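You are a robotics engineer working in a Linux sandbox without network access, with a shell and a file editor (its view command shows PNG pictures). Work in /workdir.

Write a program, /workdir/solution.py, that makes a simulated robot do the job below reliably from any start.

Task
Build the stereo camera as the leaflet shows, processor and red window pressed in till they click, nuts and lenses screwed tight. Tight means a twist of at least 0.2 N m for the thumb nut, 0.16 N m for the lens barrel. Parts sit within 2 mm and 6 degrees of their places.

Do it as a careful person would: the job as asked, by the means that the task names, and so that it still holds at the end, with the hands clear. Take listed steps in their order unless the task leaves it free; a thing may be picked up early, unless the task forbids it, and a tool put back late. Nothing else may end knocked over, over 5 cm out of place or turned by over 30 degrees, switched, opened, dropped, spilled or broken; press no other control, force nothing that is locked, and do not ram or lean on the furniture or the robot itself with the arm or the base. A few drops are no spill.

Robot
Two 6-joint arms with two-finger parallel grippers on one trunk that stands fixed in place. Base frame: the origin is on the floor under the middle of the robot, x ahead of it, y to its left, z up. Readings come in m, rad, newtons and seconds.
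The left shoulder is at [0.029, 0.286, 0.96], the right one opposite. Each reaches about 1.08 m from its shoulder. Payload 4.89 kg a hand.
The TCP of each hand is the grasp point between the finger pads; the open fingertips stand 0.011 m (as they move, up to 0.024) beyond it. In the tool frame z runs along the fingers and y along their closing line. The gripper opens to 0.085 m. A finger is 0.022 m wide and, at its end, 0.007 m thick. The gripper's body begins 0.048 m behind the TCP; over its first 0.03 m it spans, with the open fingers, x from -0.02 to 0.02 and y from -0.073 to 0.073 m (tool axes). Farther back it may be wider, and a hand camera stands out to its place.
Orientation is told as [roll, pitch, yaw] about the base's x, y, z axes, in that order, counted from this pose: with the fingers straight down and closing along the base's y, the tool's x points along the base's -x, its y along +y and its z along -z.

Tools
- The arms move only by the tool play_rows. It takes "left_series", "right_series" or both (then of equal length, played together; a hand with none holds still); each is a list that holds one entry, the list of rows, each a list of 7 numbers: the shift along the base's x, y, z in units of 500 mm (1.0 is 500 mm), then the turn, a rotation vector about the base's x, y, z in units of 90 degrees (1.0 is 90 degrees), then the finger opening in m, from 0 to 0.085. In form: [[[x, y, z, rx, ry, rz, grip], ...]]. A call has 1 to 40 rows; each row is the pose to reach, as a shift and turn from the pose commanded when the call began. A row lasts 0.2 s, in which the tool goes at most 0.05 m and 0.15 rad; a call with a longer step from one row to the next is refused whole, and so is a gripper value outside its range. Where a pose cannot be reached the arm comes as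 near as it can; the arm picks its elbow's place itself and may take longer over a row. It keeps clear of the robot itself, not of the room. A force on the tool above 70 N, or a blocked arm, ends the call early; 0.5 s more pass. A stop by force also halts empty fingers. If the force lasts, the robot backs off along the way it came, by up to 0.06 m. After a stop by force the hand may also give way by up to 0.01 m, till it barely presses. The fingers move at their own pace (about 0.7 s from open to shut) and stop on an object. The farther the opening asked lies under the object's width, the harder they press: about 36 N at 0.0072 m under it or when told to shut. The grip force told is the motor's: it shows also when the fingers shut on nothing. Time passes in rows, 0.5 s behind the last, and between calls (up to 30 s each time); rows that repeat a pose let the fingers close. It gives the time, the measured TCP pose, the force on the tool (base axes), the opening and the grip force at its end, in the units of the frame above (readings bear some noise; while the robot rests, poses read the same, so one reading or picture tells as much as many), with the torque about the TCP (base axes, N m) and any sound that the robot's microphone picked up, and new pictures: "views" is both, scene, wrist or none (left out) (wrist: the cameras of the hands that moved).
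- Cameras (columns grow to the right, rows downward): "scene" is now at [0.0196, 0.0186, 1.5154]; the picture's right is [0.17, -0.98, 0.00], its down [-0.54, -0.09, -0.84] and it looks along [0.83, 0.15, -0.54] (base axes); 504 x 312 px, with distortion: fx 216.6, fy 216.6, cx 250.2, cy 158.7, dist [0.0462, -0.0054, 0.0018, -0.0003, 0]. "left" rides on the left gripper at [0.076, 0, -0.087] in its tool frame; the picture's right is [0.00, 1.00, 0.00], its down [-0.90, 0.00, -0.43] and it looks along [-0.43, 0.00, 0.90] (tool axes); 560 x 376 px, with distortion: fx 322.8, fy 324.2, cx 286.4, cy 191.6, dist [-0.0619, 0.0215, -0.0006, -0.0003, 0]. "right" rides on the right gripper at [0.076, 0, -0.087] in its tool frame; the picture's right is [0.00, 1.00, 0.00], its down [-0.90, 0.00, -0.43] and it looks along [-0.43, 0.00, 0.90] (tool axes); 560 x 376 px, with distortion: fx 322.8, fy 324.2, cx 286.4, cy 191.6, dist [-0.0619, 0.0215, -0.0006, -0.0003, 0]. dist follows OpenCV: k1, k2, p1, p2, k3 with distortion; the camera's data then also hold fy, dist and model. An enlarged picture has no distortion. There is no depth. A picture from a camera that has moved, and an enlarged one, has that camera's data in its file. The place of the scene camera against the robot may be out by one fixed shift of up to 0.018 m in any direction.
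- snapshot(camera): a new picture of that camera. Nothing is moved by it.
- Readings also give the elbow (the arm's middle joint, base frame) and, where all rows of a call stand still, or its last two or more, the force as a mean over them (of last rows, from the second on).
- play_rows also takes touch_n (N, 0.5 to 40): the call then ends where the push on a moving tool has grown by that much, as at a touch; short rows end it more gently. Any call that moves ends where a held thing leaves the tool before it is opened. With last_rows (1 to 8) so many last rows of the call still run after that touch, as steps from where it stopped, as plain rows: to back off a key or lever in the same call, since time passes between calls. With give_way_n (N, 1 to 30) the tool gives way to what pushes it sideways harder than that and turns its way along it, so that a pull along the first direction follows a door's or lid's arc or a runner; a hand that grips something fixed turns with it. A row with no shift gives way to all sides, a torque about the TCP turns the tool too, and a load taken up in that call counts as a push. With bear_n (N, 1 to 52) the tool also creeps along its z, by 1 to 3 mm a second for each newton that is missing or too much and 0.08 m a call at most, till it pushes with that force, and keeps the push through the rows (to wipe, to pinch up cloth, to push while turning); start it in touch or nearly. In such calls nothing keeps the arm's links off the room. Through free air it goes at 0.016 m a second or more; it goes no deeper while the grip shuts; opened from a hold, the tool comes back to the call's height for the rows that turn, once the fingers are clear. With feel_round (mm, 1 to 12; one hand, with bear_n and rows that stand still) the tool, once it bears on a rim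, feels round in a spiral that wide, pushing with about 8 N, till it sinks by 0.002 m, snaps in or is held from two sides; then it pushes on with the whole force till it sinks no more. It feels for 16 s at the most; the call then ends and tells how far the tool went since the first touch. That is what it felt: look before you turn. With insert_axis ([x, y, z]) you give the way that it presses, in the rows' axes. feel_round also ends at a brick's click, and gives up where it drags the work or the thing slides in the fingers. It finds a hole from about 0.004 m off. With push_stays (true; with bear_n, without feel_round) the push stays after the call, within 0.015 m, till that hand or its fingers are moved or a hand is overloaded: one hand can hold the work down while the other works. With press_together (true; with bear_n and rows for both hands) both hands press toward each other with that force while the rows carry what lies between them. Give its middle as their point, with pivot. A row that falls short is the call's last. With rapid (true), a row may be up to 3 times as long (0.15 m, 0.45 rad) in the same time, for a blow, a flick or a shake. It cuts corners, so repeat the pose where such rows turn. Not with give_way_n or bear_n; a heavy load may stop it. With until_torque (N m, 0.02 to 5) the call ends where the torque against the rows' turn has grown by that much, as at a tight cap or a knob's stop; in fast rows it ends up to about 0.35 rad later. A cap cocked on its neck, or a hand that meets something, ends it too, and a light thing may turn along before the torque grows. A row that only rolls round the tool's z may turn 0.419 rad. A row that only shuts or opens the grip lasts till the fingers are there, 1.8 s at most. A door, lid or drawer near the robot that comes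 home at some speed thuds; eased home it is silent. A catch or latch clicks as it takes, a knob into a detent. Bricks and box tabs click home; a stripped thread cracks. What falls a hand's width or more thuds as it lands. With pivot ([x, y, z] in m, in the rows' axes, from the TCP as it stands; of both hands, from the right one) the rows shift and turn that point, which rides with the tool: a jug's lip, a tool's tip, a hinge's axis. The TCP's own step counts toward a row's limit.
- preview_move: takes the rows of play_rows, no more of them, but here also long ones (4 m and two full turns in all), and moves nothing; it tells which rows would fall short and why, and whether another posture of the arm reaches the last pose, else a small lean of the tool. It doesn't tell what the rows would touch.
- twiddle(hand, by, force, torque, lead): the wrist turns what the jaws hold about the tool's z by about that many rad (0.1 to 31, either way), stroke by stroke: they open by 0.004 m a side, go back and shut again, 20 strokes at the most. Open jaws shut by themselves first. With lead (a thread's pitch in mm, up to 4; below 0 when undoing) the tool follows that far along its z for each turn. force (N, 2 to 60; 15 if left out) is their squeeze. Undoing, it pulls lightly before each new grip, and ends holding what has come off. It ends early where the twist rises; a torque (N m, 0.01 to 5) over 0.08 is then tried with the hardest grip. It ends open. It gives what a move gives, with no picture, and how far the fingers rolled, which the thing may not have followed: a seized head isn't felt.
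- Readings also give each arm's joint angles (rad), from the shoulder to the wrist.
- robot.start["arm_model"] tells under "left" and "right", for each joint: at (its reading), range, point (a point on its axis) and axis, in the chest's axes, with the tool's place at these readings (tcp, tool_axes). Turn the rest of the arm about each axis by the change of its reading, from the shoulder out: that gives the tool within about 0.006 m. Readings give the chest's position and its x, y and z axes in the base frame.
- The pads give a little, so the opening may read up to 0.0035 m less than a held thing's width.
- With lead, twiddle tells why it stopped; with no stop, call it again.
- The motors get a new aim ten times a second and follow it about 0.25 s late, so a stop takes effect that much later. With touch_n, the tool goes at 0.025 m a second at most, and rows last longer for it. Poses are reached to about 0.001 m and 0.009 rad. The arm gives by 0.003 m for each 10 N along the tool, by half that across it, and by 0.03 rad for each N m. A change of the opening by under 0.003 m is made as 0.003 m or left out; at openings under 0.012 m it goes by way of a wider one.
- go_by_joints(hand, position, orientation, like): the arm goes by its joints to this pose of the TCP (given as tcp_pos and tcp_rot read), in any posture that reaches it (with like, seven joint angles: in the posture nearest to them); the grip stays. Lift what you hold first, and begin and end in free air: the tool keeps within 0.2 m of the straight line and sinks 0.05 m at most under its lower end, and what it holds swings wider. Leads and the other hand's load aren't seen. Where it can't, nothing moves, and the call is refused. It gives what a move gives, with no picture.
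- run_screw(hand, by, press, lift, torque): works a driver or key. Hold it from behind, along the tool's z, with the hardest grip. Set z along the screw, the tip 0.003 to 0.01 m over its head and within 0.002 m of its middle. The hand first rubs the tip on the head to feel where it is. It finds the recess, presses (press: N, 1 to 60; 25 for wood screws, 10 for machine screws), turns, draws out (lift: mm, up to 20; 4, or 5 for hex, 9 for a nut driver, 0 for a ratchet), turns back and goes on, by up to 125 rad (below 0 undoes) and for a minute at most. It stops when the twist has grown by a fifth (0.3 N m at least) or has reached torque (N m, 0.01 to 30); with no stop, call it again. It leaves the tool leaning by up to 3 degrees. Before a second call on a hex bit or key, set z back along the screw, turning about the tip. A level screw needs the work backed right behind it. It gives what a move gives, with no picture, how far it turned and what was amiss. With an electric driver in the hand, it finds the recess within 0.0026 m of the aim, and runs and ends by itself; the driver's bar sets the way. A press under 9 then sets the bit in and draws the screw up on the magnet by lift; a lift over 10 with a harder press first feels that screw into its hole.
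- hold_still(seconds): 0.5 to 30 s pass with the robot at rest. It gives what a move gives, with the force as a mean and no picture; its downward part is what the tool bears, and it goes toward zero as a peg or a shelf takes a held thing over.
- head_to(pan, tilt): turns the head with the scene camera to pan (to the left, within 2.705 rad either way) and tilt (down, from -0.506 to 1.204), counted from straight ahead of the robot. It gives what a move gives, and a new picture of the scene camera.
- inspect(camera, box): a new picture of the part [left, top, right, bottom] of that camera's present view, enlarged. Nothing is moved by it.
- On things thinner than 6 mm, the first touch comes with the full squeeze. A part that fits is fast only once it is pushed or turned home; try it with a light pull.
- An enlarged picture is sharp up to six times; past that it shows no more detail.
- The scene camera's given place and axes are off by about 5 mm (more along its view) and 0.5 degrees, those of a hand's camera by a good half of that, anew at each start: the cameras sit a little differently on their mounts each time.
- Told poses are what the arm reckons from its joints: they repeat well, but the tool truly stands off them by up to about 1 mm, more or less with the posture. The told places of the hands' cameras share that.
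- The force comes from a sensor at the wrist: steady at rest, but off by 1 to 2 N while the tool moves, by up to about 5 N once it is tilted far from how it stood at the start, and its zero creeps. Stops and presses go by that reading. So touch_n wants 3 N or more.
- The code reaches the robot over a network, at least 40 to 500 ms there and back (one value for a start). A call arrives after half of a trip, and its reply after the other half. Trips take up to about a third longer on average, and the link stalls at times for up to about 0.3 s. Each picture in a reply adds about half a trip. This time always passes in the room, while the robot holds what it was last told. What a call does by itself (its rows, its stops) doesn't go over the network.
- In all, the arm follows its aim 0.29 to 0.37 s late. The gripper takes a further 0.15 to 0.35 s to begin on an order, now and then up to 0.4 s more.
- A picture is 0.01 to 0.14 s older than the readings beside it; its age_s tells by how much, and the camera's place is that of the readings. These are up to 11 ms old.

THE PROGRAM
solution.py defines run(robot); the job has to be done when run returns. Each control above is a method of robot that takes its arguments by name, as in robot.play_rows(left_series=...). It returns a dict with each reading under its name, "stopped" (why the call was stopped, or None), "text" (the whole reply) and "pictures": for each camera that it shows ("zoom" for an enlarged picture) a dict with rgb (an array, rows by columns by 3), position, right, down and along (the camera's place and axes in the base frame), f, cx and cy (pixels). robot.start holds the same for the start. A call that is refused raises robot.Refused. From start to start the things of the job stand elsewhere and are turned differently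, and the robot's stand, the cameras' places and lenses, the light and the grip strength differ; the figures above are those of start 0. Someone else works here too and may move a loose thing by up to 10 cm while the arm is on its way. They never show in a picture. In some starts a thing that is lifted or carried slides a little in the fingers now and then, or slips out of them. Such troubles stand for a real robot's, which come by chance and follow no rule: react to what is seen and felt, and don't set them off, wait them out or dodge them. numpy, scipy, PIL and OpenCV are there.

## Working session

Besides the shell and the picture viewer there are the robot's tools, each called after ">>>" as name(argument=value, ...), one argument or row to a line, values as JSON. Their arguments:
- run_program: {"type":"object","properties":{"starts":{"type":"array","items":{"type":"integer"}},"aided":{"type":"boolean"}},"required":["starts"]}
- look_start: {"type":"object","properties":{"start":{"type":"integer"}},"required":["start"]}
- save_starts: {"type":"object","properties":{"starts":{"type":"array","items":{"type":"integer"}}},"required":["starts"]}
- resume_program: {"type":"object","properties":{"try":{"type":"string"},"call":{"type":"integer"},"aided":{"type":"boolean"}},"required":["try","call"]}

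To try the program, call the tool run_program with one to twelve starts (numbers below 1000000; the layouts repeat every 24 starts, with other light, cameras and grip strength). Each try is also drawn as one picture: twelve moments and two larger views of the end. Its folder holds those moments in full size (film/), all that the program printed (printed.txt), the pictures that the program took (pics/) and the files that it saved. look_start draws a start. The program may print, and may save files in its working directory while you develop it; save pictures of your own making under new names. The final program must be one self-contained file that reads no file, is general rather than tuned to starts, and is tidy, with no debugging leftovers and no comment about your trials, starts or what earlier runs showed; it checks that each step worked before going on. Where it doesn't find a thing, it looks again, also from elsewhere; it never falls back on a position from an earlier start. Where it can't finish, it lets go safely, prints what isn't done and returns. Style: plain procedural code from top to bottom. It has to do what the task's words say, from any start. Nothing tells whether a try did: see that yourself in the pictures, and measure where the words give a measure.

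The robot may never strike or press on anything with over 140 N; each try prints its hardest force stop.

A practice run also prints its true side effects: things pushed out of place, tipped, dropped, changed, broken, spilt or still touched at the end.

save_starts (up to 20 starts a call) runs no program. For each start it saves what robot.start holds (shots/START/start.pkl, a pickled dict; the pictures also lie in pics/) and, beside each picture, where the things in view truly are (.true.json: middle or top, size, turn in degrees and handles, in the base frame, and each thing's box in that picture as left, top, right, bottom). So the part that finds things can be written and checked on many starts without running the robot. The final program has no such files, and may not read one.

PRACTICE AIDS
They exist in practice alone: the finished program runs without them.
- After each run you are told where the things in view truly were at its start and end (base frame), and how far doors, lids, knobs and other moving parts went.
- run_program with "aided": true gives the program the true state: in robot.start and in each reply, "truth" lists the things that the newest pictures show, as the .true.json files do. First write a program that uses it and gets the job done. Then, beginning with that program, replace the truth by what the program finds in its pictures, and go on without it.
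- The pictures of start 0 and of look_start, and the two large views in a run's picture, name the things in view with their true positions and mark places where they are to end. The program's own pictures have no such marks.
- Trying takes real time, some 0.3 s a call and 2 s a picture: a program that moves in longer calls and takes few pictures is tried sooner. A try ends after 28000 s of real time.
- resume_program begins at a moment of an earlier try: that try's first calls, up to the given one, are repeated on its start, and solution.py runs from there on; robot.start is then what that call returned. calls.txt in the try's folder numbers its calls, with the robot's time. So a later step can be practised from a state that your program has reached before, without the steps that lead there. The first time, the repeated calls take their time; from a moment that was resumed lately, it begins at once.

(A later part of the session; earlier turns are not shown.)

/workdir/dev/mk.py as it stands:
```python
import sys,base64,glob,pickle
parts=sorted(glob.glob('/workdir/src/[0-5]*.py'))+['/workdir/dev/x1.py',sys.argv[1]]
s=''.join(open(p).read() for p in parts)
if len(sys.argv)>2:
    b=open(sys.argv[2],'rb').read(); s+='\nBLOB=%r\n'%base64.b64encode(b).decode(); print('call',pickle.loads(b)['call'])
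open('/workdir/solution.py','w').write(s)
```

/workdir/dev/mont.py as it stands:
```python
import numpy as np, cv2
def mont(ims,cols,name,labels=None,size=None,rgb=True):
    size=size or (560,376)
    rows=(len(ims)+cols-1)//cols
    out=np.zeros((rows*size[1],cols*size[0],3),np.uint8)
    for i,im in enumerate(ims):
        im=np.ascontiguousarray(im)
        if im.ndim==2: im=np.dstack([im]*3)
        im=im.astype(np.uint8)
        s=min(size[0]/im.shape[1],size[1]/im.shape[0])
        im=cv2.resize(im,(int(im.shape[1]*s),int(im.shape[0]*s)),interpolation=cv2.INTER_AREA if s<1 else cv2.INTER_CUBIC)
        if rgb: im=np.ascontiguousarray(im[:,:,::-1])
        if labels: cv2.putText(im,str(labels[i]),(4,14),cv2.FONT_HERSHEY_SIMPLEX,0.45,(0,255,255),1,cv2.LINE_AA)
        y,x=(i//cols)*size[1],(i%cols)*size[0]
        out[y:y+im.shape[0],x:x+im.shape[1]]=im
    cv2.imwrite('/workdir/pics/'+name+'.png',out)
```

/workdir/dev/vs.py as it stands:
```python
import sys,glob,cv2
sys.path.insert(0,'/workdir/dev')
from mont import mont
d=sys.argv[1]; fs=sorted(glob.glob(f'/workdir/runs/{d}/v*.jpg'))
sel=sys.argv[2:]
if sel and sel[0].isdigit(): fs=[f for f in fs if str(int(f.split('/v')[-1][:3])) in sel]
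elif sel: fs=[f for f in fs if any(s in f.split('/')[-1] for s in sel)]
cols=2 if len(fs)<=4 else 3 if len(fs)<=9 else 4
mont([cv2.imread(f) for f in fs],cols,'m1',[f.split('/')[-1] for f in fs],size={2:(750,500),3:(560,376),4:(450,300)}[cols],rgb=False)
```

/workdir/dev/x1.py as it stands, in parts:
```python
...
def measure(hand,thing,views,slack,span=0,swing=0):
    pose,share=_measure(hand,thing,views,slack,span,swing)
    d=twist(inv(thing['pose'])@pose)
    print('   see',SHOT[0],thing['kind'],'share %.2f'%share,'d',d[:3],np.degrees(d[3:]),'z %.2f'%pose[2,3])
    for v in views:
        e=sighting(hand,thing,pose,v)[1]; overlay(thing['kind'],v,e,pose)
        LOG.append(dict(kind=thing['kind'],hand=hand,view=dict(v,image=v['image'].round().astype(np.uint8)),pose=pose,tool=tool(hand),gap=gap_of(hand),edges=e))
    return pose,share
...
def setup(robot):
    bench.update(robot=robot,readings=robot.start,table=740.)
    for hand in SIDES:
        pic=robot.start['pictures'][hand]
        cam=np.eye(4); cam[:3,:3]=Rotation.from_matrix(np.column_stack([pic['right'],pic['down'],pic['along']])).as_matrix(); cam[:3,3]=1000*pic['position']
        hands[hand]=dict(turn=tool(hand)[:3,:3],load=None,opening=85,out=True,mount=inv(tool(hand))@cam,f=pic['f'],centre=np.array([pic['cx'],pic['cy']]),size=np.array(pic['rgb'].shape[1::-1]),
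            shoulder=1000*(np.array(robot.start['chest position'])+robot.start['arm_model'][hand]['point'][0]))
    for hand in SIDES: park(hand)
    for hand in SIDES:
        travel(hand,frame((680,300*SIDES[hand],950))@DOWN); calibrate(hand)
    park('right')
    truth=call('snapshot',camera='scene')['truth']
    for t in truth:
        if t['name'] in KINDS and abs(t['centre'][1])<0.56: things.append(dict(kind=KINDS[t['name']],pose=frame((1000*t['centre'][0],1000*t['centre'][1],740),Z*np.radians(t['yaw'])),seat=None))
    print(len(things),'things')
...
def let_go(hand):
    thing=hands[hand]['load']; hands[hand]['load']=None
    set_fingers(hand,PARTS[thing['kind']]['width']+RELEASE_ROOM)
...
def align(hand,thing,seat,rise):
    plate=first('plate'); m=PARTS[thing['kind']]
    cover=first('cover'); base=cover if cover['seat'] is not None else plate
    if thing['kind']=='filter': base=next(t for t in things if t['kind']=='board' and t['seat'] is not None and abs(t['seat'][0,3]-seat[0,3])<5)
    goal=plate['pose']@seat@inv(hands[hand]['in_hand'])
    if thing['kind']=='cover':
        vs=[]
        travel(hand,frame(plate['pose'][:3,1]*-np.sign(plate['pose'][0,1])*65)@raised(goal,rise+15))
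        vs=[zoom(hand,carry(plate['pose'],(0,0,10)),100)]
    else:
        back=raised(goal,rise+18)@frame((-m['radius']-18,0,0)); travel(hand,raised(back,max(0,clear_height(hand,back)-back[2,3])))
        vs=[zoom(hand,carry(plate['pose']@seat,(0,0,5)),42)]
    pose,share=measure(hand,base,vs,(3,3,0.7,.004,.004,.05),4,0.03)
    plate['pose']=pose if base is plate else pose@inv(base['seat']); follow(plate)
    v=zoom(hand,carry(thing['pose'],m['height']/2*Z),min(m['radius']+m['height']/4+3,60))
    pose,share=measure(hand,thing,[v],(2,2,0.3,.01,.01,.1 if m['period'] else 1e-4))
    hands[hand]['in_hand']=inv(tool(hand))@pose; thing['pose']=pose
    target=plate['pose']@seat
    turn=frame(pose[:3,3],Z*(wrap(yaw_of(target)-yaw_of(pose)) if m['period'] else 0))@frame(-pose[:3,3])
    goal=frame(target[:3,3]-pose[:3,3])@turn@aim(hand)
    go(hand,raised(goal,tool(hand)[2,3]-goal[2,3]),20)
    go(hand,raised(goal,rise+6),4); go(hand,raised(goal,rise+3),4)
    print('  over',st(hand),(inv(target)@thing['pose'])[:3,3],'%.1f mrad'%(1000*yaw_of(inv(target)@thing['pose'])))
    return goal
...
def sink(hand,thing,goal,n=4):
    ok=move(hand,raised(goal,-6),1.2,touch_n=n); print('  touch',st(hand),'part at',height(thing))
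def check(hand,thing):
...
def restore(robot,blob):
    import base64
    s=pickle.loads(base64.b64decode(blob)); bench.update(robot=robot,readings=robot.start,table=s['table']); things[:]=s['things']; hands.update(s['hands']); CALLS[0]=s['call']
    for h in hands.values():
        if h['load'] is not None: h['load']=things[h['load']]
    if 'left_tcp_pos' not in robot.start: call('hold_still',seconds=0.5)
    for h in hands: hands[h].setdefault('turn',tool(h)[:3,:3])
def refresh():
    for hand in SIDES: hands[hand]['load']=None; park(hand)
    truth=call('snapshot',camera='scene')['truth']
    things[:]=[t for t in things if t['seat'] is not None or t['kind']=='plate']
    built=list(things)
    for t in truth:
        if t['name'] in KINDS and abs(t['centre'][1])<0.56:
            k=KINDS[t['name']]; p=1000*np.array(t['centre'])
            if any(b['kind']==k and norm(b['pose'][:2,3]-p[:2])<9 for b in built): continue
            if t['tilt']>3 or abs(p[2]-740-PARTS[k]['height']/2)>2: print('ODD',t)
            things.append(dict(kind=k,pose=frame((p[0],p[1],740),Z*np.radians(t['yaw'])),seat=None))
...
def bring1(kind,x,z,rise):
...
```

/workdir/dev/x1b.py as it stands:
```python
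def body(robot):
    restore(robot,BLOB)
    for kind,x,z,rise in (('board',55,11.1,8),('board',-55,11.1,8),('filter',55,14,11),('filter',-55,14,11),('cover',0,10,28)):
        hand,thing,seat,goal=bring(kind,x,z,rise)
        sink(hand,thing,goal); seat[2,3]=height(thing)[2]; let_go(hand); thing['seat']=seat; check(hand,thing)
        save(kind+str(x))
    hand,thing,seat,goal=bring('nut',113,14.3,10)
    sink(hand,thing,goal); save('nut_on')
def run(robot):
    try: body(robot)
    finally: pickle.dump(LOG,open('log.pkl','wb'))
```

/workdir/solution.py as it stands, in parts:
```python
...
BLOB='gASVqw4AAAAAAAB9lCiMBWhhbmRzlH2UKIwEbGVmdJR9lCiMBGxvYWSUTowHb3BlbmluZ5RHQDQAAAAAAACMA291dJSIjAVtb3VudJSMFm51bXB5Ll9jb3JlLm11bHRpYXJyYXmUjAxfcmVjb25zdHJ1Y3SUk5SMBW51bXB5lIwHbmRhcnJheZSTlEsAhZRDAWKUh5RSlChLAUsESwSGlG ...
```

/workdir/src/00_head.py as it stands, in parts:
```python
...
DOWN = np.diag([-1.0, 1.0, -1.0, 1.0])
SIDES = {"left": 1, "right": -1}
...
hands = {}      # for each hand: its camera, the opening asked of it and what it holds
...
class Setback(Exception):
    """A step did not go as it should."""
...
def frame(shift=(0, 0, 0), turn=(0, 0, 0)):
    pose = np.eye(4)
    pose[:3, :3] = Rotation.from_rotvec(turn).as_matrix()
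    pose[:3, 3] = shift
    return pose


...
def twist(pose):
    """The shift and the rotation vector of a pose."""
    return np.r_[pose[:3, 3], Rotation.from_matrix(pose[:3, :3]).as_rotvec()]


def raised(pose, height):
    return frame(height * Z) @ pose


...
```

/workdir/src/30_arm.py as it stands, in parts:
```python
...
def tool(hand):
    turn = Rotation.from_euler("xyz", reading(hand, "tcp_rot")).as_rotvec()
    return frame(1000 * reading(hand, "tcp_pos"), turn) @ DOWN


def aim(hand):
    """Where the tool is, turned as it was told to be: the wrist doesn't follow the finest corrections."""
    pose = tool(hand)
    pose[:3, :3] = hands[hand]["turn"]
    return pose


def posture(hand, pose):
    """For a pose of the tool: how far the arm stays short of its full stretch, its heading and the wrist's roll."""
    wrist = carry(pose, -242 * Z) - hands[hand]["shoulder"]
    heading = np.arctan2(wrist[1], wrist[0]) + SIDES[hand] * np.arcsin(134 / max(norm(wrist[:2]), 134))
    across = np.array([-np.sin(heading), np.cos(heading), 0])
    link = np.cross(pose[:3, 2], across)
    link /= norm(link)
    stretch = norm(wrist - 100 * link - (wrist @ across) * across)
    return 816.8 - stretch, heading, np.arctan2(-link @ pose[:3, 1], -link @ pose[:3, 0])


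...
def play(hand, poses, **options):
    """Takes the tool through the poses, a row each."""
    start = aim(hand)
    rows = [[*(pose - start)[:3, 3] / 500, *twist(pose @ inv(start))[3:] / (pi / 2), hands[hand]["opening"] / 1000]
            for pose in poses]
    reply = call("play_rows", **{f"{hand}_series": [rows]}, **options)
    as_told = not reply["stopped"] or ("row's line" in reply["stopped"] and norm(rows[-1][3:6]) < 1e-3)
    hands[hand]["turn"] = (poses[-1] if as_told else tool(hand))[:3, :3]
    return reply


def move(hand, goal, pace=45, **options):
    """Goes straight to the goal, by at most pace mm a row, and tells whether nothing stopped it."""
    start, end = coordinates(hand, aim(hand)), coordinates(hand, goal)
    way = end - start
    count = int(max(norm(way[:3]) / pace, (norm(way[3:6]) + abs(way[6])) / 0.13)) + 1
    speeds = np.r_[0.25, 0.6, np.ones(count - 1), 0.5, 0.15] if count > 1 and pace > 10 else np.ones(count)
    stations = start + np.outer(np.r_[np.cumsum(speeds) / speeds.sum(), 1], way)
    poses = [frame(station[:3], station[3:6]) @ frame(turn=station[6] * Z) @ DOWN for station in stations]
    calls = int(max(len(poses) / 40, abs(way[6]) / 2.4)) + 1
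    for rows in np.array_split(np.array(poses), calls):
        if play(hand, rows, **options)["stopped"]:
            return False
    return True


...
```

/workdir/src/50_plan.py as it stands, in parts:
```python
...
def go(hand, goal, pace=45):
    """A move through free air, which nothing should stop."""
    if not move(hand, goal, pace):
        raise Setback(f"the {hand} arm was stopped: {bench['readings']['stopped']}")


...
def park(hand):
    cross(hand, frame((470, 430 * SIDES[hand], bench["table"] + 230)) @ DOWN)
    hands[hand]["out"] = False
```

```bash
cd /workdir && cut -c1-200 runs/012_start2/printed.txt | head -62; grep -c "in hand" runs/012_start2/printed.txt; grep -n "SETBACK\|ODD" runs/012_start2/printed.txt | cut -c1-200; tail -60 runs/012_start2/printed.txt | head -14 | cut -c1-200
```

```text
board 55 left cost 1.56
   see 0 board share 1.00 d [0.28 0.47 0.01] [ 0.06 -0.04  0.1 ] z 740.01
  at grasp True t 101 p [677.4 325.4 768. ] F [ 0.6 -0.2  0.1] T [ 0.02  0.1  -0.01] gap 40.8  [ 0.28  0.28 -0.19  2.51  0.86  0.15]
  shut t 103 p [677.4 325.4 768. ] F [ 0.5 -0.1  0.1] T [ 0.    0.08 -0.01] gap 24.8  21.9
   see 1 board share 0.93 d [ 0.12 -0.2   0.01] [ 0.03 -0.02  0.11] z 740.01
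  in hand [ 0.3   0.03 -0.19  2.19  0.2   0.09]
   see 2 plate share 0.91 d [ 0.5   0.04 -0.23] [-0.01 -0.02 -0.  ] z 740.06
   see 3 board share 0.94 d [0.05 0.06 0.08] [ 0.11 -0.1  -0.06] z 785.69
  over t 114 p [786.5 312.2 790.1] F [ 0.1  0.  -0.1] T [ 0.    0.02 -0.02] gap 24.8  [-0.39  0.73 10.88] -0.9 mrad
  touch t 117 p [787.7 312.4 780.3] F [ 0.8 -0.6  0.8] T [0.07 0.11 0.  ] gap 24.8 stopped in row 13 (left hand): the force on the tool changed by as much as was asked; the  part at [55.02 -0.4  12.18
   see 4 board share 0.99 d [-0.21  0.19 -0.28] [ 0.21 -0.09 -0.07] z 752.11
  left at [54.8  -0.21 11.9 ]
saved board55 call 81
board -55 left cost 3.09
   see 5 board share 0.97 d [ 0.92 -0.1  -0.13] [-0.02  0.06 -0.39] z 739.87
  at grasp True t 130 p [ 648.6 -240.2  768.4] F [ 0.   0.2 -0.4] T [-0.05  0.01 -0.01] gap 41.3  [-0.52 -0.45 -0.73  3.87  1.88  2.17]
  shut t 132 p [ 648.7 -240.2  768.5] F [-0.1  0.1 -0.3] T [-0.03 -0.01  0.  ] gap 24.8  22.1
   see 6 board share 0.94 d [ 0.33 -0.49  0.08] [ 0.02 -0.02  0.01] z 739.95
  in hand [-0.43  0.08 -0.75  4.05  2.26  2.33]
   see 7 plate share 0.94 d [0.07 0.12 0.11] [-0.01 -0.    0.16] z 740.16
   see 8 board share 0.31 d [ 0.27  0.19 -0.  ] [ 0.01  0.04 -0.77] z 786.75
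  over t 145 p [766.5 205.2 790.6] F [-0.2  0.1  0.1] T [-0.04 -0.03 -0.01] gap 24.8  [-1.14  0.38 10.93] -4.9 mrad
  touch t 148 p [766.1 204.5 783.6] F [ 0.5 -0.3  0.5] T [-0.02  0.02 -0.01] gap 24.8 stopped in row 10 (left hand): the force on the tool changed by as much as was asked; the  part at [-54.62  -0.17 
   see 9 board share 0.95 d [ 0.03 -0.3  -2.26] [-0.32  0.61 -0.62] z 752.78
  left at [-54.65   0.13  12.77]
saved board-55 call 100
filter 55 left cost inf
   see 10 filter share 0.00 d [-0.52  0.86  0.  ] [0. 0. 0.] z 740.00
SETBACK not seen
filter 55 left cost inf
   see 11 filter share 1.00 d [ 0.3  -0.06  0.  ] [ 0.02 -0.    0.  ] z 740.00
  at grasp True t 172 p [739.2 379.1 771.1] F [ 0.5 -0.3 -0.2] T [0.02 0.06 0.01] gap 34.0  [-0.   -0.15  0.1   1.2   4.79  1.17]
  shut t 174 p [739.2 379.1 771.2] F [ 0.5 -0.5  0.3] T [0.05 0.06 0.  ] gap 17.5  21.9
   see 12 filter share 0.97 d [-0.19  0.04  0.02] [-0.    0.02  0.  ] z 740.02
  in hand [-0.13 -0.01  0.02  0.87  4.69  1.17]
filter 55 left cost inf
   see 13 filter share 1.00 d [0.15 0.54 0.05] [ 0.01 -0.01 -0.  ] z 740.38
  at grasp True t 202 p [689.8 -69.4 771.1] F [ 0.2 -0.3  0.6] T [0.03 0.03 0.01] gap 34.5  [-0.08  0.58  0.47  1.44  0.09  1.  ]
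  shut t 204 p [689.8 -69.4 771.1] F [ 0.3 -0.6  0.1] T [0.08 0.05 0.  ] gap 18.0  21.9
   see 14 filter share 0.96 d [0.41 0.32 0.02] [ 0.   -0.01  0.  ] z 740.39
  in hand [-0.01  0.06  0.49  1.57  0.14  1.  ]
filter 55 left cost inf
   see 15 filter share 1.00 d [-0.13  0.07 -0.02] [ 0.01 -0.01  0.  ] z 740.38
  at grasp True t 221 p [690.7 -69.1 771.2] F [ 0.3 -0.4  1.1] T [0.06 0.05 0.02] gap 33.5  [-0.56  0.06  0.37  1.89  0.16  1.  ]
  shut t 222 p [690.7 -69.1 771.2] F [ 0.9 -0.3  1. ] T [0.04 0.12 0.02] gap 18.0  21.4
   see 16 filter share 0.94 d [ 0.16 -0.18  0.03] [ 0.   -0.01  0.  ] z 740.41
  in hand [-0.32  0.08  0.41  2.01  0.21  1.  ]
filter 55 left cost inf
   see 17 filter share 1.00 d [ 0.03 -0.13  0.06] [ 0.02 -0.01  0.  ] z 740.27
  at grasp True t 239 p [690.5 -68.7 771.5] F [ 0.3 -0.1  0.4] T [0.02 0.02 0.01] gap 33.5  [-0.27  0.34 -0.03  2.39 -1.91  1.01]
  shut t 241 p [690.5 -68.7 771.5] F [ 0.3 -0.3  0.9] T [0.04 0.03 0.01] gap 18.0  22.4
   see 18 filter share 0.94 d [0.3  0.11 0.03] [ 0.01 -0.01  0.  ] z 740.30
  in hand [-0.14  0.05 -0.    2.52  0.1   1.  ]
filter 55 left cost inf
   see 19 filter share 1.00 d [-0.15  0.23  0.01] [ 0.01 -0.01  0.  ] z 740.40
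  at grasp True t 258 p [690.2 -69.4 771.9] F [0.4 0.1 0.2] T [-0.01  0.05  0.01] gap 33.5  [-0.26  0.18 -0.3   2.81  0.07  1.  ]
  shut t 260 p [690.2 -69.4 771.8] F [0.3 0.4 0.3] T [-0.05  0.03  0.01] gap 18.0  21.5
   see 20 filter share 0.94 d [ 0.3  -0.11  0.03] [ 0.01 -0.    0.  ] z 740.43
  in hand [ 0.03  0.05 -0.17  2.93 -0.    1.  ]
filter 55 left cost inf
   see 21 filter share 1.00 d [ 0.01 -0.26 -0.03] [ 0.01 -0.01  0.  ] z 740.40
  at grasp True t 277 p [690.2 -70.5 771.4] F [-0.2  0.4  0.5] T [-0.05 -0.02  0.02] gap 33.5  [ 0.44 -0.32  0.2   3.25  0.01  1.  ]
74
29:SETBACK not seen
462:SETBACK the right arm was stopped: stopped in row 2 (right hand): the held thing left the tool; the commanded pose is now the measured one
501:    except Setback as e: print('SETBACK',e); refresh()
  in hand [ 0.06 -0.08 -0.33 -3.28 -2.97 -0.02]
filter 55 left cost inf
   see 153 filter share 1.00 d [0.33 0.28 0.13] [ 0.01  0.01 -0.  ] z 740.30
  at grasp True t 1455 p [690.9 -69.4 771.5] F [0.1 0.  1. ] T [-0.02  0.02  0.  ] gap 33.5  [-0.2   0.24 -0.    3.76  0.81 -0.03]
  shut t 1457 p [690.9 -69.4 771.5] F [ 0.1 -0.2  1.1] T [0.02 0.01 0.  ] gap 17.5  21.8
   see 154 filter share 0.97 d [ 0.27 -0.04  0.04] [ 0.01 -0.   -0.  ] z 740.34
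  in hand [ 0.03  0.08  0.04  3.92  0.74 -0.02]
SETBACK the right arm was stopped: stopped in row 2 (right hand): the held thing left the tool; the commanded pose is now the measured one
Traceback (most recent call last):
  File "solution.py", line 716, in bring
    try: return bring1(*a)
                ~~~~~~^^^^
  File "solution.py", line 728, in bring1
    return bring1(kind,x,z,rise)
```

```bash
cd /workdir && python3 dev/vs.py 012_start2 2 3 4 6 7 8 9 10 12; grep -n "touch t 148" runs/012_start2/printed.txt | cut -c150-260; rm -f runs/012_start2/log.pkl runs/012_start2/v1*.jpg; df -h /workdir | tail -1
```

```text
 by as much as was asked; the  part at [-54.62  -0.17  15.03]
/dev/vda        252G  2.3G   79G   3% /
```

View /workdir/pics/m1.png

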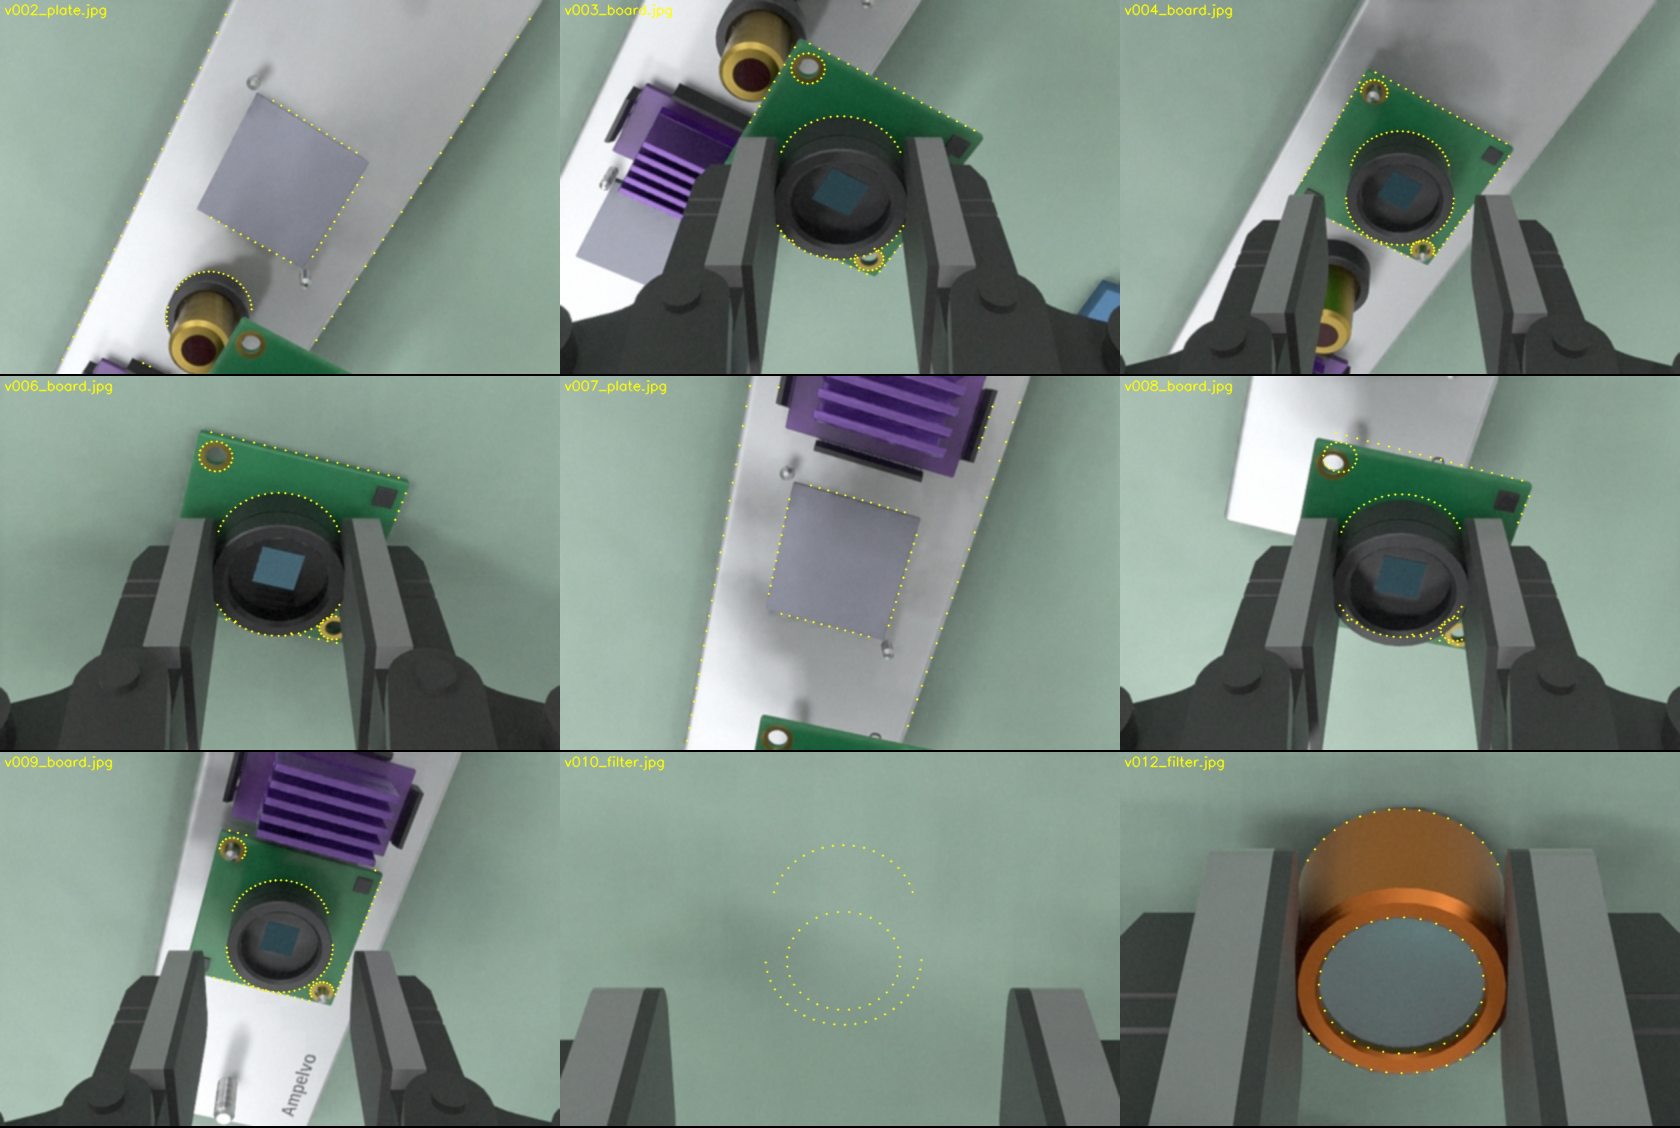

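```bash
cd /workdir && python3 - <<'E'
s=open('dev/x1.py').read()
s=s.replace("        return bring1(kind,x,z,rise)\n","        raise Setback('relayed')\n")
s=s.replace("    for hand in SIDES: hands[hand]['load']=None; park(hand)\n","    for hand in SIDES:\n        if hands[hand]['load']: let_go(hand)\n    for hand in SIDES: park(hand)\n")
s=s.replace("pose,share=measure(hand,thing,[v],(2,2,0.3,.01,.01,.1 if m['period'] else 1e-4))\n","pose,share=measure(hand,thing,[v],(2,2,0.3,.01,.01,.1 if m['period'] else 1e-4),4,0.15 if m['period'] else 0)\n")
s+='''
_play=play
VERB=[0]
def play(hand,poses,**o):
    a=aim(hand); r=_play(hand,poses,**o)
    if VERB[0]: print('      mv',len(poses),(poses[-1]-a)[:3,3],'turn',1000*twist(poses[-1]@inv(a))[3:],'err',(tool(hand)-poses[-1])[:3,3],1000*twist(tool(hand)@inv(poses[-1]))[3:])
    return r
'''
open('dev/x1.py','w').write(s)
s=open('dev/x1b.py').read()
s=s.replace("('board',55,11.1,8),('board',-55,11.1,8),('filter',55,14,11),('filter',-55,14,11)","('filter',55,21,5),('filter',-55,21,5)").replace("restore(robot,BLOB)","restore(robot,BLOB); VERB[0]=1")
open('dev/x1b.py','w').write(s)
E
sed -i 's/ok=move(hand,raised(goal,-6),1.2,touch_n=n)/ok=move(hand,raised(goal,-9),1.2,touch_n=n)/' dev/x1.py
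python3 dev/mk.py dev/x1b.py runs/012_start2/state_board-55.pkl
```

```text
call 100
```

>>> resume_program(
  try="012_start2",
  call=100,
  aided=true,
)

```text
start 2: the program crashed; ended at 286 s after 84 calls; force stops 0; side effects: none; picture: runs/013_start2/film.png
truly, at the start (base frame, m): back plate middle [0.776, 0.258, 0.752], turned 79.0 degrees; sensor board middle [0.678, 0.325, 0.747], turned 118.0 degrees; filter cell middle [0.707, 0.445, 0.747], turned 59.0 degrees; sensor board middle [0.647, -0.24, 0.747], turned 7.0 degrees; filter cell middle [0.654, 0.175, 0.747], turned -49.0 degrees; dot projector middle [0.726, -0.173, 0.752], turned -31.0 degrees; front cover middle [0.911, 0.097, 0.757], turned 88.0 degrees; processor module middle [0.857, 0.429, 0.749], turned -100.0 degrees; thumb nut middle [0.911, 0.327, 0.747], turned 56.0 degrees; thumb nut middle [0.762, -0.217, 0.747], turned 82.0 degrees; projector window middle [0.711, -0.001, 0.748], turned -56.0 degrees; lens barrel middle [0.92, 0.434, 0.756], turned -161.0 degrees; lens barrel middle [0.647, 0.048, 0.756], turned -138.0 degrees
truly, at the end (base frame, m): back plate middle [0.777, 0.258, 0.752], turned 79.0 degrees; sensor board middle [0.787, 0.312, 0.759], turned 79.0 degrees; filter cell middle [0.787, 0.312, 0.768], turned 144.0 degrees; sensor board middle [0.681, -0.132, 0.747], turned -15.0 degrees; filter cell middle [0.69, -0.071, 0.747], turned 22.0 degrees; dot projector middle [0.78, 0.275, 0.762], turned 64.0 degrees; front cover middle [0.911, 0.097, 0.757], turned 88.0 degrees; processor module middle [0.773, 0.239, 0.762], turned -101.0 degrees; thumb nut middle [0.911, 0.327, 0.747], turned 56.0 degrees; thumb nut middle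 [0.762, -0.217, 0.747], turned 82.0 degrees; projector window middle [0.744, -0.067, 0.748], turned -56.0 degrees; lens barrel middle [0.92, 0.434, 0.756], turned -161.0 degrees; lens barrel middle [0.647, 0.048, 0.756], turned -138.0 degrees
. -0.]
      mv 3 [0. 0. 0.] turn [ 0. -0. -0.] err [-0.1  0.  -0.1] [-0. -0. -0.]
SETBACK relayed
      mv 2 [ 0.1  0.5 -0.3] turn [0. 0. 0.] err [-0.1 -0.5  0.3] [  -6.87   -6.89 1135.98]
      mv 2 [ 0.   0.  39.4] turn [ 0.  0. -0.] err [-0.1 -0.3 -0.1] [ 0.38 -0.93 -0.  ]
      mv 15 [-219.1 -359.8  159.1] turn [   2.58    2.55 -386.  ] err [-0.2  0.3 -0.2] [-2. -2.  2.]
filter -55 left cost inf
      mv 14 [ 219.2  358.7 -158.8] turn [  0.     0.   383.97] err [-0.2  0.7  0.4] [ 0.    0.   -3.97]
      mv 2 [  0.2  -0.7 -16.2] turn [ 0.  0. -0.] err [ 0.3 -1.2 -0.3] [ 1.86  0.75 -3.97]
   see 11 filter share 1.00 d [0.21 1.01 0.06] [ 0.01  0.01 -0.  ] z 740.06
      mv 2 [-0.48  2.21 -9.64] turn [ 0.07  0.26 -0.  ] err [0.58 0.19 0.24] [-0.07 -0.26 -3.97]
      mv 5 [ -0.58  -0.19 -14.24] turn [-0. -0. -0.] err [-0.22  0.09 -0.06] [-0.07 -0.26 -3.97]
  at grasp True t 270 p [688.6 -69.9 771.2] F [ 0.1 -0.4  1. ] T [0.06 0.01 0.01] gap 33.5  [ 0.17  0.17  0.06  0.16 -0.21  3.97]
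      mv 3 [0. 0. 0.] turn [-0. -0. -0.] err [0.1 0.  0. ] [ 1.78  0.49 -3.97]
  shut t 272 p [688.7 -69.9 771.2] F [ 0.4 -0.3  1.1] T [0.04 0.04 0.01] gap 18.0  21.9
   see 12 filter share 0.94 d [0.57 0.12 0.04] [ 0.01  0.01 -0.  ] z 740.10
  in hand [ 0.65  0.01  0.1  -1.63 -0.31  3.97]
      mv 6 [ 0.   0.  27.9] turn [-0. -0. -0.] err [-0.2 -0.1 -0.4] [ 1.78  0.49 -3.97]
      mv 2 [ 0.91 -0.24  0.4 ] turn [ 1.78  0.49 -3.97] err [-0.21  0.74  0.5 ] [ 0.  0. -0.]
      mv 2 [  0.21  -0.74 -22.4 ] turn [-0. -0.  0.] err [-0.01 -0.56 -0.6 ] [ 0.  0. -0.]
      mv 9 [ 0.  0. -9.] turn [-0. -0.  0.] err [0.3 0.  3.6] [-1.86 -0.74 -0.  ]
      mv 3 [0. 0. 0.] turn [0. 0. 0.] err [0. 0. 0.] [ 0.  0. -0.]
SETBACK relayed
      mv 2 [ 0.1  0.5 -0.3] turn [0. 0. 0.] err [-0.1 -0.5  0.3] [  -6.87   -6.89 1135.98]
      mv 2 [ 0.   0.  39.8] turn [-0. -0. -0.] err [-0.3  0.1  0.2] [ 0.  0. -0.]
      mv 14 [-219.4 -359.3  158.8] turn [  -1.98   -0.38 -380.  ] err [ 0.7 -0.3 -0.2] [-2.  0. -2.]
Traceback (most recent call last):
  File "solution.py", line 750, in run
    try: body(robot)
         ~~~~^^^^^^^
  File "solution.py", line 744, in body
    hand,thing,seat,goal=bring(kind,x,z,rise)
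    ^^^^^^^^^^^^^^^^^^^^
TypeError: cannot unpack non-iterable NoneType object
```

```bash
cd /workdir && cut -c1-215 runs/013_start2/printed.txt | head -70; python3 dev/vs.py 013_start2 0 1 2 3 4 5 6 7 8
```

```text
filter 55 left cost 1.66
      mv 2 [ 0.   0.  32.8] turn [-0. -0. -0.] err [-0.5  0.   0.1] [  -5.57   -0.78 1129.31]
      mv 18 [ 14.6 479.8  -0.1] turn [  -0.87   -5.93 1738.64] err [ 0.3 -0.1 -0.6] [  -7.19  -10.64 1134.63]
      mv 2 [ -0.3   0.1 -32.2] turn [0. 0. 0.] err [ 0.  -0.5  0.6] [  -6.43  -11.36 1132.62]
   see 0 filter share 1.00 d [-0.21  0.83 -0.05] [0.   0.01 0.  ] z 739.95
      mv 2 [ -0.82   0.75 -10.65] turn [-0.12  0.12  0.  ] err [-0.28  0.25 -0.05] [  -7.01  -10.68 1134.63]
      mv 5 [  0.28  -0.25 -13.95] turn [ 0. -0. -0.] err [-0.18  0.45  0.15] [  -7.01  -10.68 1134.63]
  at grasp True t 160 p [706.  445.7 771.3] F [-0.2 -0.4  0.4] T [ 0.05 -0.02 -0.01] gap 34.0  [    0.07     0.48    -0.15     9.55    -8.77 -1134.63]
      mv 3 [0. 0. 0.] turn [ 0. -0. -0.] err [0. 0. 0.] [  -7.02  -10.67 1132.63]
  shut t 162 p [706.  445.7 771.3] F [ 0.1 -0.5  0.3] T [ 0.05  0.01 -0.01] gap 18.0  22.1
   see 1 filter share 0.97 d [0.2  0.15 0.02] [0.   0.01 0.  ] z 739.97
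  in hand [    0.11     0.22    -0.13     9.57    -9.   -1132.62]
      mv 6 [ 0.    0.   46.01] turn [ 0. -0. -0.] err [ 0.8  -0.1  -0.71] [  -7.02  -10.67 1132.63]
      mv 16 [  75.8  -106.51    0.71] turn [  -4.35  -15.81 1480.47] err [-0.5  -0.19 -0.21] [  -4.77  -17.81 1130.12]
   see 2 board share 0.98 d [-0.27 -0.25 -0.5 ] [-0.08  0.01 -0.19] z 751.99
   see 3 filter share 0.97 d [ 0.02 -0.01  0.02] [ 0.02 -0.01 -0.  ] z 785.80
      mv 6 [  4.43 -27.24   0.  ] turn [-0.  0. -0.] err [-0.13  0.04  0.2 ] [  -4.77  -17.81 1130.12]
      mv 5 [  0.13  -0.04 -14.19] turn [ 0. -0. -0.] err [0.37 0.14 0.29] [  -4.77  -17.81 1130.12]
      mv 2 [-0.37 -0.14 -3.29] turn [ 0. -0. -0.] err [0.27 0.04 0.39] [  -4.77  -17.81 1130.12]
  over t 173 p [786.8 311.7 800.5] F [-0.1 -0.1 -0.8] T [-0.02 -0.02 -0.01] gap 18.0  [ 0.12 -0.28  8.39] 1133.4 mrad
      mv 16 [ -0.27  -0.04 -17.39] turn [ 0. -0. -0.] err [-0.33 -0.16  9.19] [  -4.77  -17.81 1130.12]
  touch t 176 p [786.2 311.5 792.3] F [ 0.7 -0.2  0.5] T [0.01 0.08 0.  ] gap 18.0 stopped in row 9 (left hand): the force on the tool changed by as much as was asked; the c part at [54.78  0.29 21.19]
      mv 3 [0. 0. 0.] turn [ 0. -0. -0.] err [0.1 0.  0. ] [  -2.09  -11.26 1130.11]
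      mv 2 [ 0.  0. 22.] turn [-0.  0.  0.] err [0.5 0.2 0.2] [  -2.09  -11.26 1130.11]
   see 4 filter share 1.00 d [-0.36 -0.41 -0.05] [ 0.12  0.03 -0.  ] z 760.96
  left at [55.   -0.22 21.14]
saved filter55 call 119
filter -55 left cost inf
      mv 2 [ 0.    0.   15.46] turn [-0.  0.  0.] err [-0.2   0.1   0.14] [  -2.09  -11.26 1130.11]
      mv 18 [-132.6  -136.8    -0.14] turn [    7.27    15.58 -1794.62] err [ 0.4   0.   -0.06] [  -9.96  -12.63 1135.75]
      mv 2 [ -0.4   0.  -34.7] turn [ 0.  0. -0.] err [-0.4 -0.3 -0.2] [  -8.61  -10.69 1135.77]
   see 5 filter share 1.00 d [ 0.08  0.17 -0.06] [-0.01  0.01  0.  ] z 739.94
      mv 2 [ 0.58  0.35 -9.86] turn [-0.02  0.21  0.  ] err [ 0.32 -0.15  0.06] [  -8.47  -10.87 1135.77]
      mv 5 [ -0.32   0.15 -14.06] turn [-0. -0. -0.] err [-0.58  0.85  0.26] [ -10.32  -11.89 1136.76]
  at grasp True t 189 p [653.6 175.9 771.4] F [ 0.2 -0.6 -0.1] T [0.07 0.04 0.01] gap 33.5  [    0.64     0.8     -0.26     9.71   -12.61 -1136.76]
      mv 3 [0. 0. 0.] turn [-0. -0. -0.] err [ 0.  -0.1  0.1] [ -10.32  -11.89 1136.76]
  shut t 191 p [653.6 175.8 771.5] F [ 0.  -0.9  0.3] T [0.12 0.01 0.  ] gap 18.0  22.0
   see 6 filter share 0.96 d [-0.61 -0.21  0.03] [-0.01  0.02 -0.  ] z 739.97
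  in hand [    0.07     0.43    -0.33    10.07   -12.89 -1136.75]
      mv 6 [ 0.    0.   45.03] turn [ 0. -0. -0.] err [-0.4  -0.9  -0.53] [  -8.47  -10.88 1136.77]
      mv 15 [  36.78 -244.47    0.53] turn [ -10.32  -11.89 1136.76] err [ 1.02  0.37 -0.03] [ -14.3    -8.27 1128.99]
      mv 6 [ -1.02  -0.37 -39.  ] turn [-0. -0.  0.] err [-0.28  0.27  0.1 ] [ -14.27   -8.33 1136.99]
      mv 9 [ 0.  0. -9.] turn [0. 0. 0.] err [ 0.3 -0.1  3.1] [ -14.27   -8.33 1136.99]
      mv 3 [0. 0. 0.] turn [-0. -0.  0.] err [0. 0. 0.] [ -14.27   -8.33 1136.99]
SETBACK relayed
      mv 6 [ 0.   0.  56.3] turn [ 0.  0. -0.] err [0.1 0.3 0.5] [ -14.27   -8.33 1136.99]
      mv 17 [-220.1  499.1  141.5] turn [    9.98    11.99 -1066.94] err [ 0.  -0.4 -0.9] [  -6.88   -6.88 1133.98]
      mv 2 [-0.1  0.8  0. ] turn [0. 0. 0.] err [-0.1  0.1  0. ] [0. 0. 0.]
filter -55 left cost inf
      mv 15 [ 221.1  359.9 -159. ] turn [  0.     0.   383.97] err [-0.1  0.2 -0.1] [3.16 0.2  0.03]
      mv 2 [  0.1  -0.2 -15.7] turn [ 0.  0. -0.] err [ 0.4 -0.8  0.3] [3.16 0.2  0.03]
   see 7 filter share 1.00 d [-0.09  0.32  0.1 ] [0.   0.01 0.  ] z 740.10
      mv 2 [ -0.6    1.07 -10.2 ] turn [-0.06  0.24  0.  ] err [-0.5   0.23 -0.3 ] [ 3.22 -0.05  0.03]
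      mv 5 [  0.5   -0.23 -13.7 ] turn [0. 0. 0.] err [0.6  0.23 0.1 ] [ 3.22 -0.05  0.03]
  at grasp True t 219 p [691.4 -69.5 771.4] F [-0.3 -0.1  0.4] T [ 0.01 -0.05  0.02] gap 34.5  [-0.64 -0.01 -0.1  -2.97 -1.25 -0.03]
      mv 3 [0. 0. 0.] turn [0. 0. 0.] err [0.  0.  0.1] [ 3.22 -0.05  0.03]
  shut t 221 p [691.4 -69.5 771.5] F [ 0.2 -0.1  0. ] T [0.01 0.02 0.03] gap 18.0  22.1
   see 8 filter share 0.96 d [0.17 0.04 0.04] [ 0.01  0.01 -0.  ] z 740.15
  in hand [-0.46 -0.04 -0.15 -2.87 -1.38 -0.03]
      mv 6 [ 0.    0.   27.85] turn [ 0. -0. -0.] err [-0.3   0.    0.05] [ 3.22 -0.05  0.03]
      mv 2 [-0.64 -0.37 -0.05] turn [ 3.22 -0.05  0.03] err [ 0.74  0.37 -0.05] [ 0.  0. -0.]
      mv 2 [ -0.74  -0.37 -21.8 ] turn [-0.  0. -0.] err [-0.46 -0.73  0.4 ] [ 0.  0. -0.]
      mv 9 [ 0.  0. -9.] turn [-0. -0. -0.] err [ 0.1 -0.2  2.6] [ 0.  0. -0.]
      mv 3 [0. 0. 0.] turn [ 0. -0.  0.] err [0. 0. 0.] [ 0.  0. -0.]
SETBACK relayed
      mv 2 [0.  0.4 1. ] turn [0. 0. 0.] err [-0.2 -0.5  0.3] [  -6.87   -6.89 1135.98]
      mv 2 [ 0.   0.  39.5] turn [-0. -0.  0.] err [ 0.1  0.3 -0.5] [ 0.  0. -0.]
      mv 15 [-220.2 -359.5  159.5] turn [  -3.16    0.41 -384.  ] err [-0.4 -0.3  0.2] [0. 0. 0.]
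filter -55 left cost inf
      mv 15 [ 220.4  359.3 -159.2] turn [  0.     0.   383.97] err [ 0.4  0.3 -0.3] [-2.03 -2.98  2.02]
```

View /workdir/pics/m1.png

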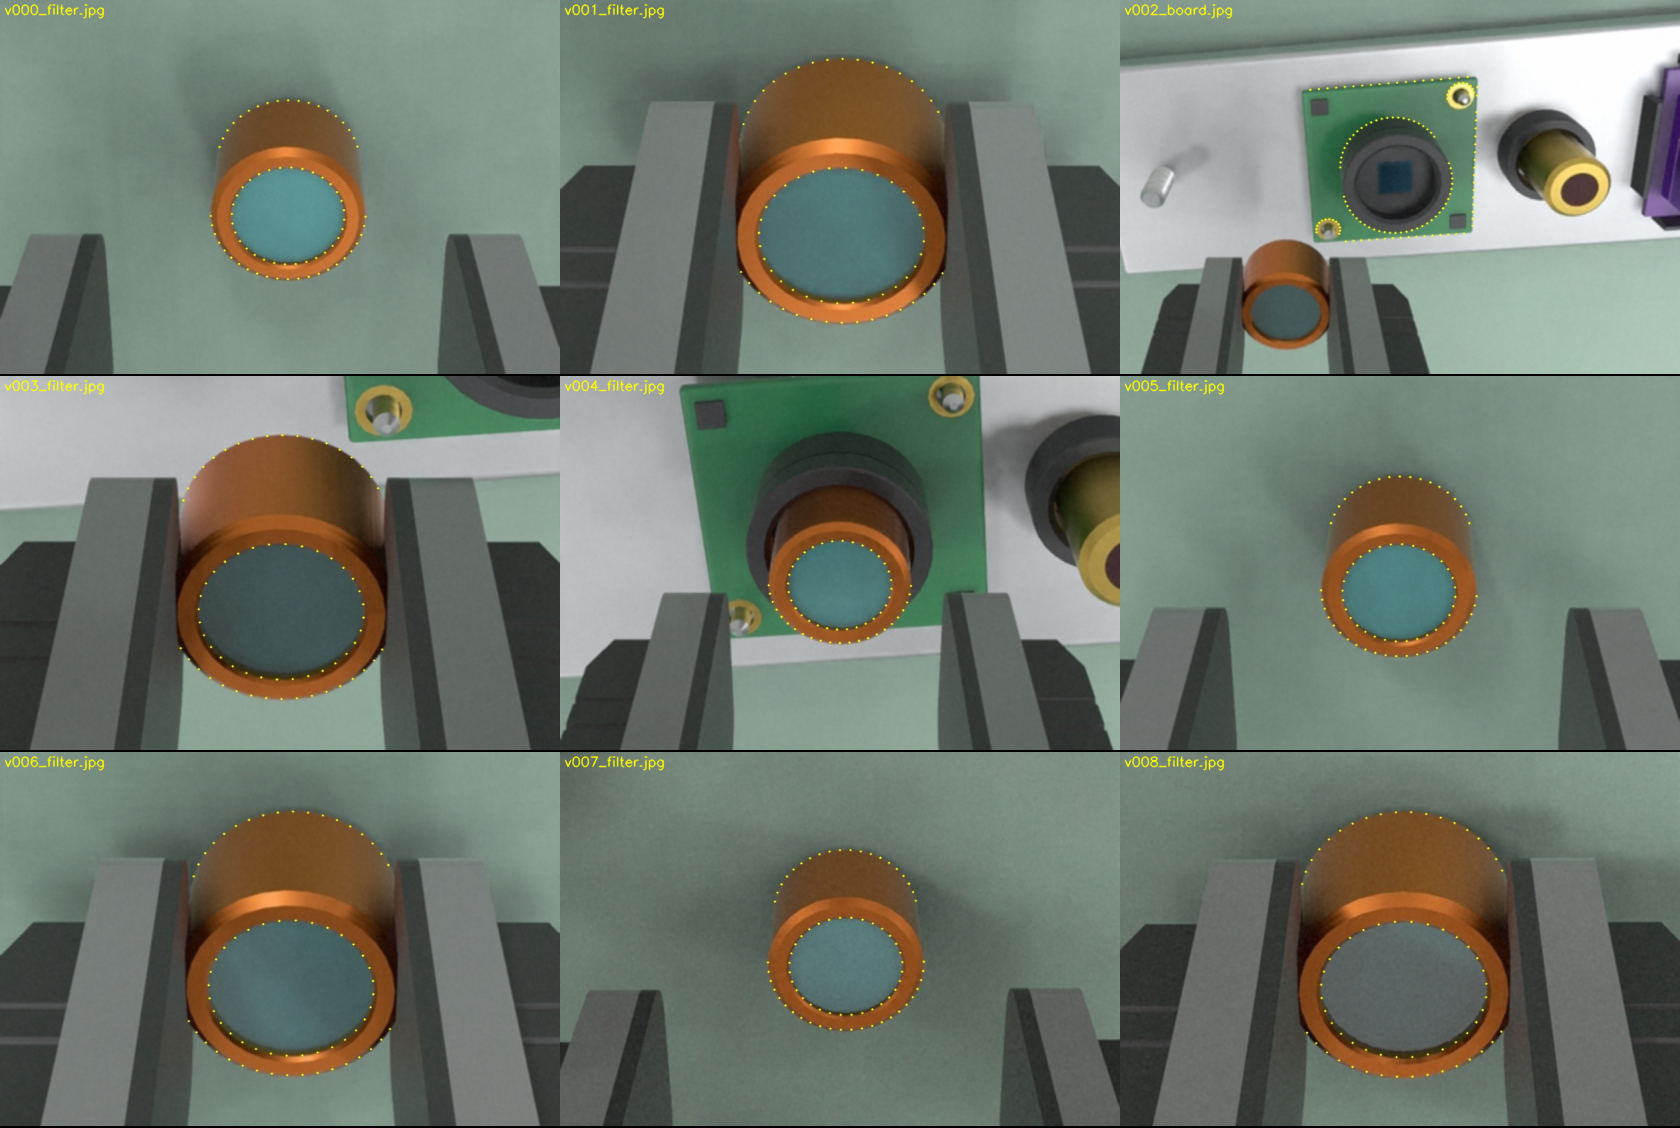

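```bash
cd /workdir && python3 - <<'E'
s=open('src/30_arm.py').read()
a=s.index('def aim(hand):'); b=s.index('def posture')
s=s[:a]+'''def aim(hand):
    """The pose last commanded, from which rows are counted."""
    return hands[hand]["aim"]


'''+s[b:]
a=s.index('    as_told ='); b=s.index('def move(')
s=s[:a]+'''    told, real, stopped = poses[-1].copy(), tool(hand), reply["stopped"]
    if norm(twist(told @ inv(real))[3:]) > 0.03 or stopped and "row's line" not in stopped:
        told = real
    miss = (real - told)[:3, 3]
    told[:3, 3] += miss * np.where(np.abs(miss) > 1.3, 1, GAIN[0])
    hands[hand]["aim"] = told
    return reply


GAIN=[0.3]
'''+s[b:]
open('src/30_arm.py','w').write(s)
s=open('dev/x1.py').read()
s=s.replace("turn=tool(hand)[:3,:3],load","aim=tool(hand),load").replace("hands[h].setdefault('turn',tool(h)[:3,:3])","hands[h]['aim']=tool(h)")
open('dev/x1.py','w').write(s)
E
cat > dev/x2.py <<'E'
def run(robot):
    setup(robot)
    rng=np.random.default_rng(int(robot.start['left_tcp_pos'][0]*1e4)); res={}
    hand='left'
    for k in range(40):
        g=(0.05,0.3,0.6,1.0)[k%4]; GAIN[0]=g
        goal=frame((rng.uniform(700,830),rng.uniform(0,300),830),Z*rng.uniform(-1.5,1.5))@DOWN
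        go(hand,raised(goal,25)@frame((-35,0,0)))
        go(hand,raised(goal,25),20)
        for name,h,p in (('a',6,4),('b',3,4),('c',0,1.2)):
            go(hand,raised(goal,h),p); res.setdefault((g,name),[]).append((tool(hand)-raised(goal,h))[:3,3])
    for k,e in sorted(res.items()):
        e=np.array(e); print(k,'rms %.2f max %.2f'%(np.sqrt((e[:,:2]**2).sum(1).mean()),norm(e[:,:2],axis=1).max()),'z %.2f'%e[:,2].std())
E
python3 dev/mk.py dev/x2.py
```

```text
(no output)
```

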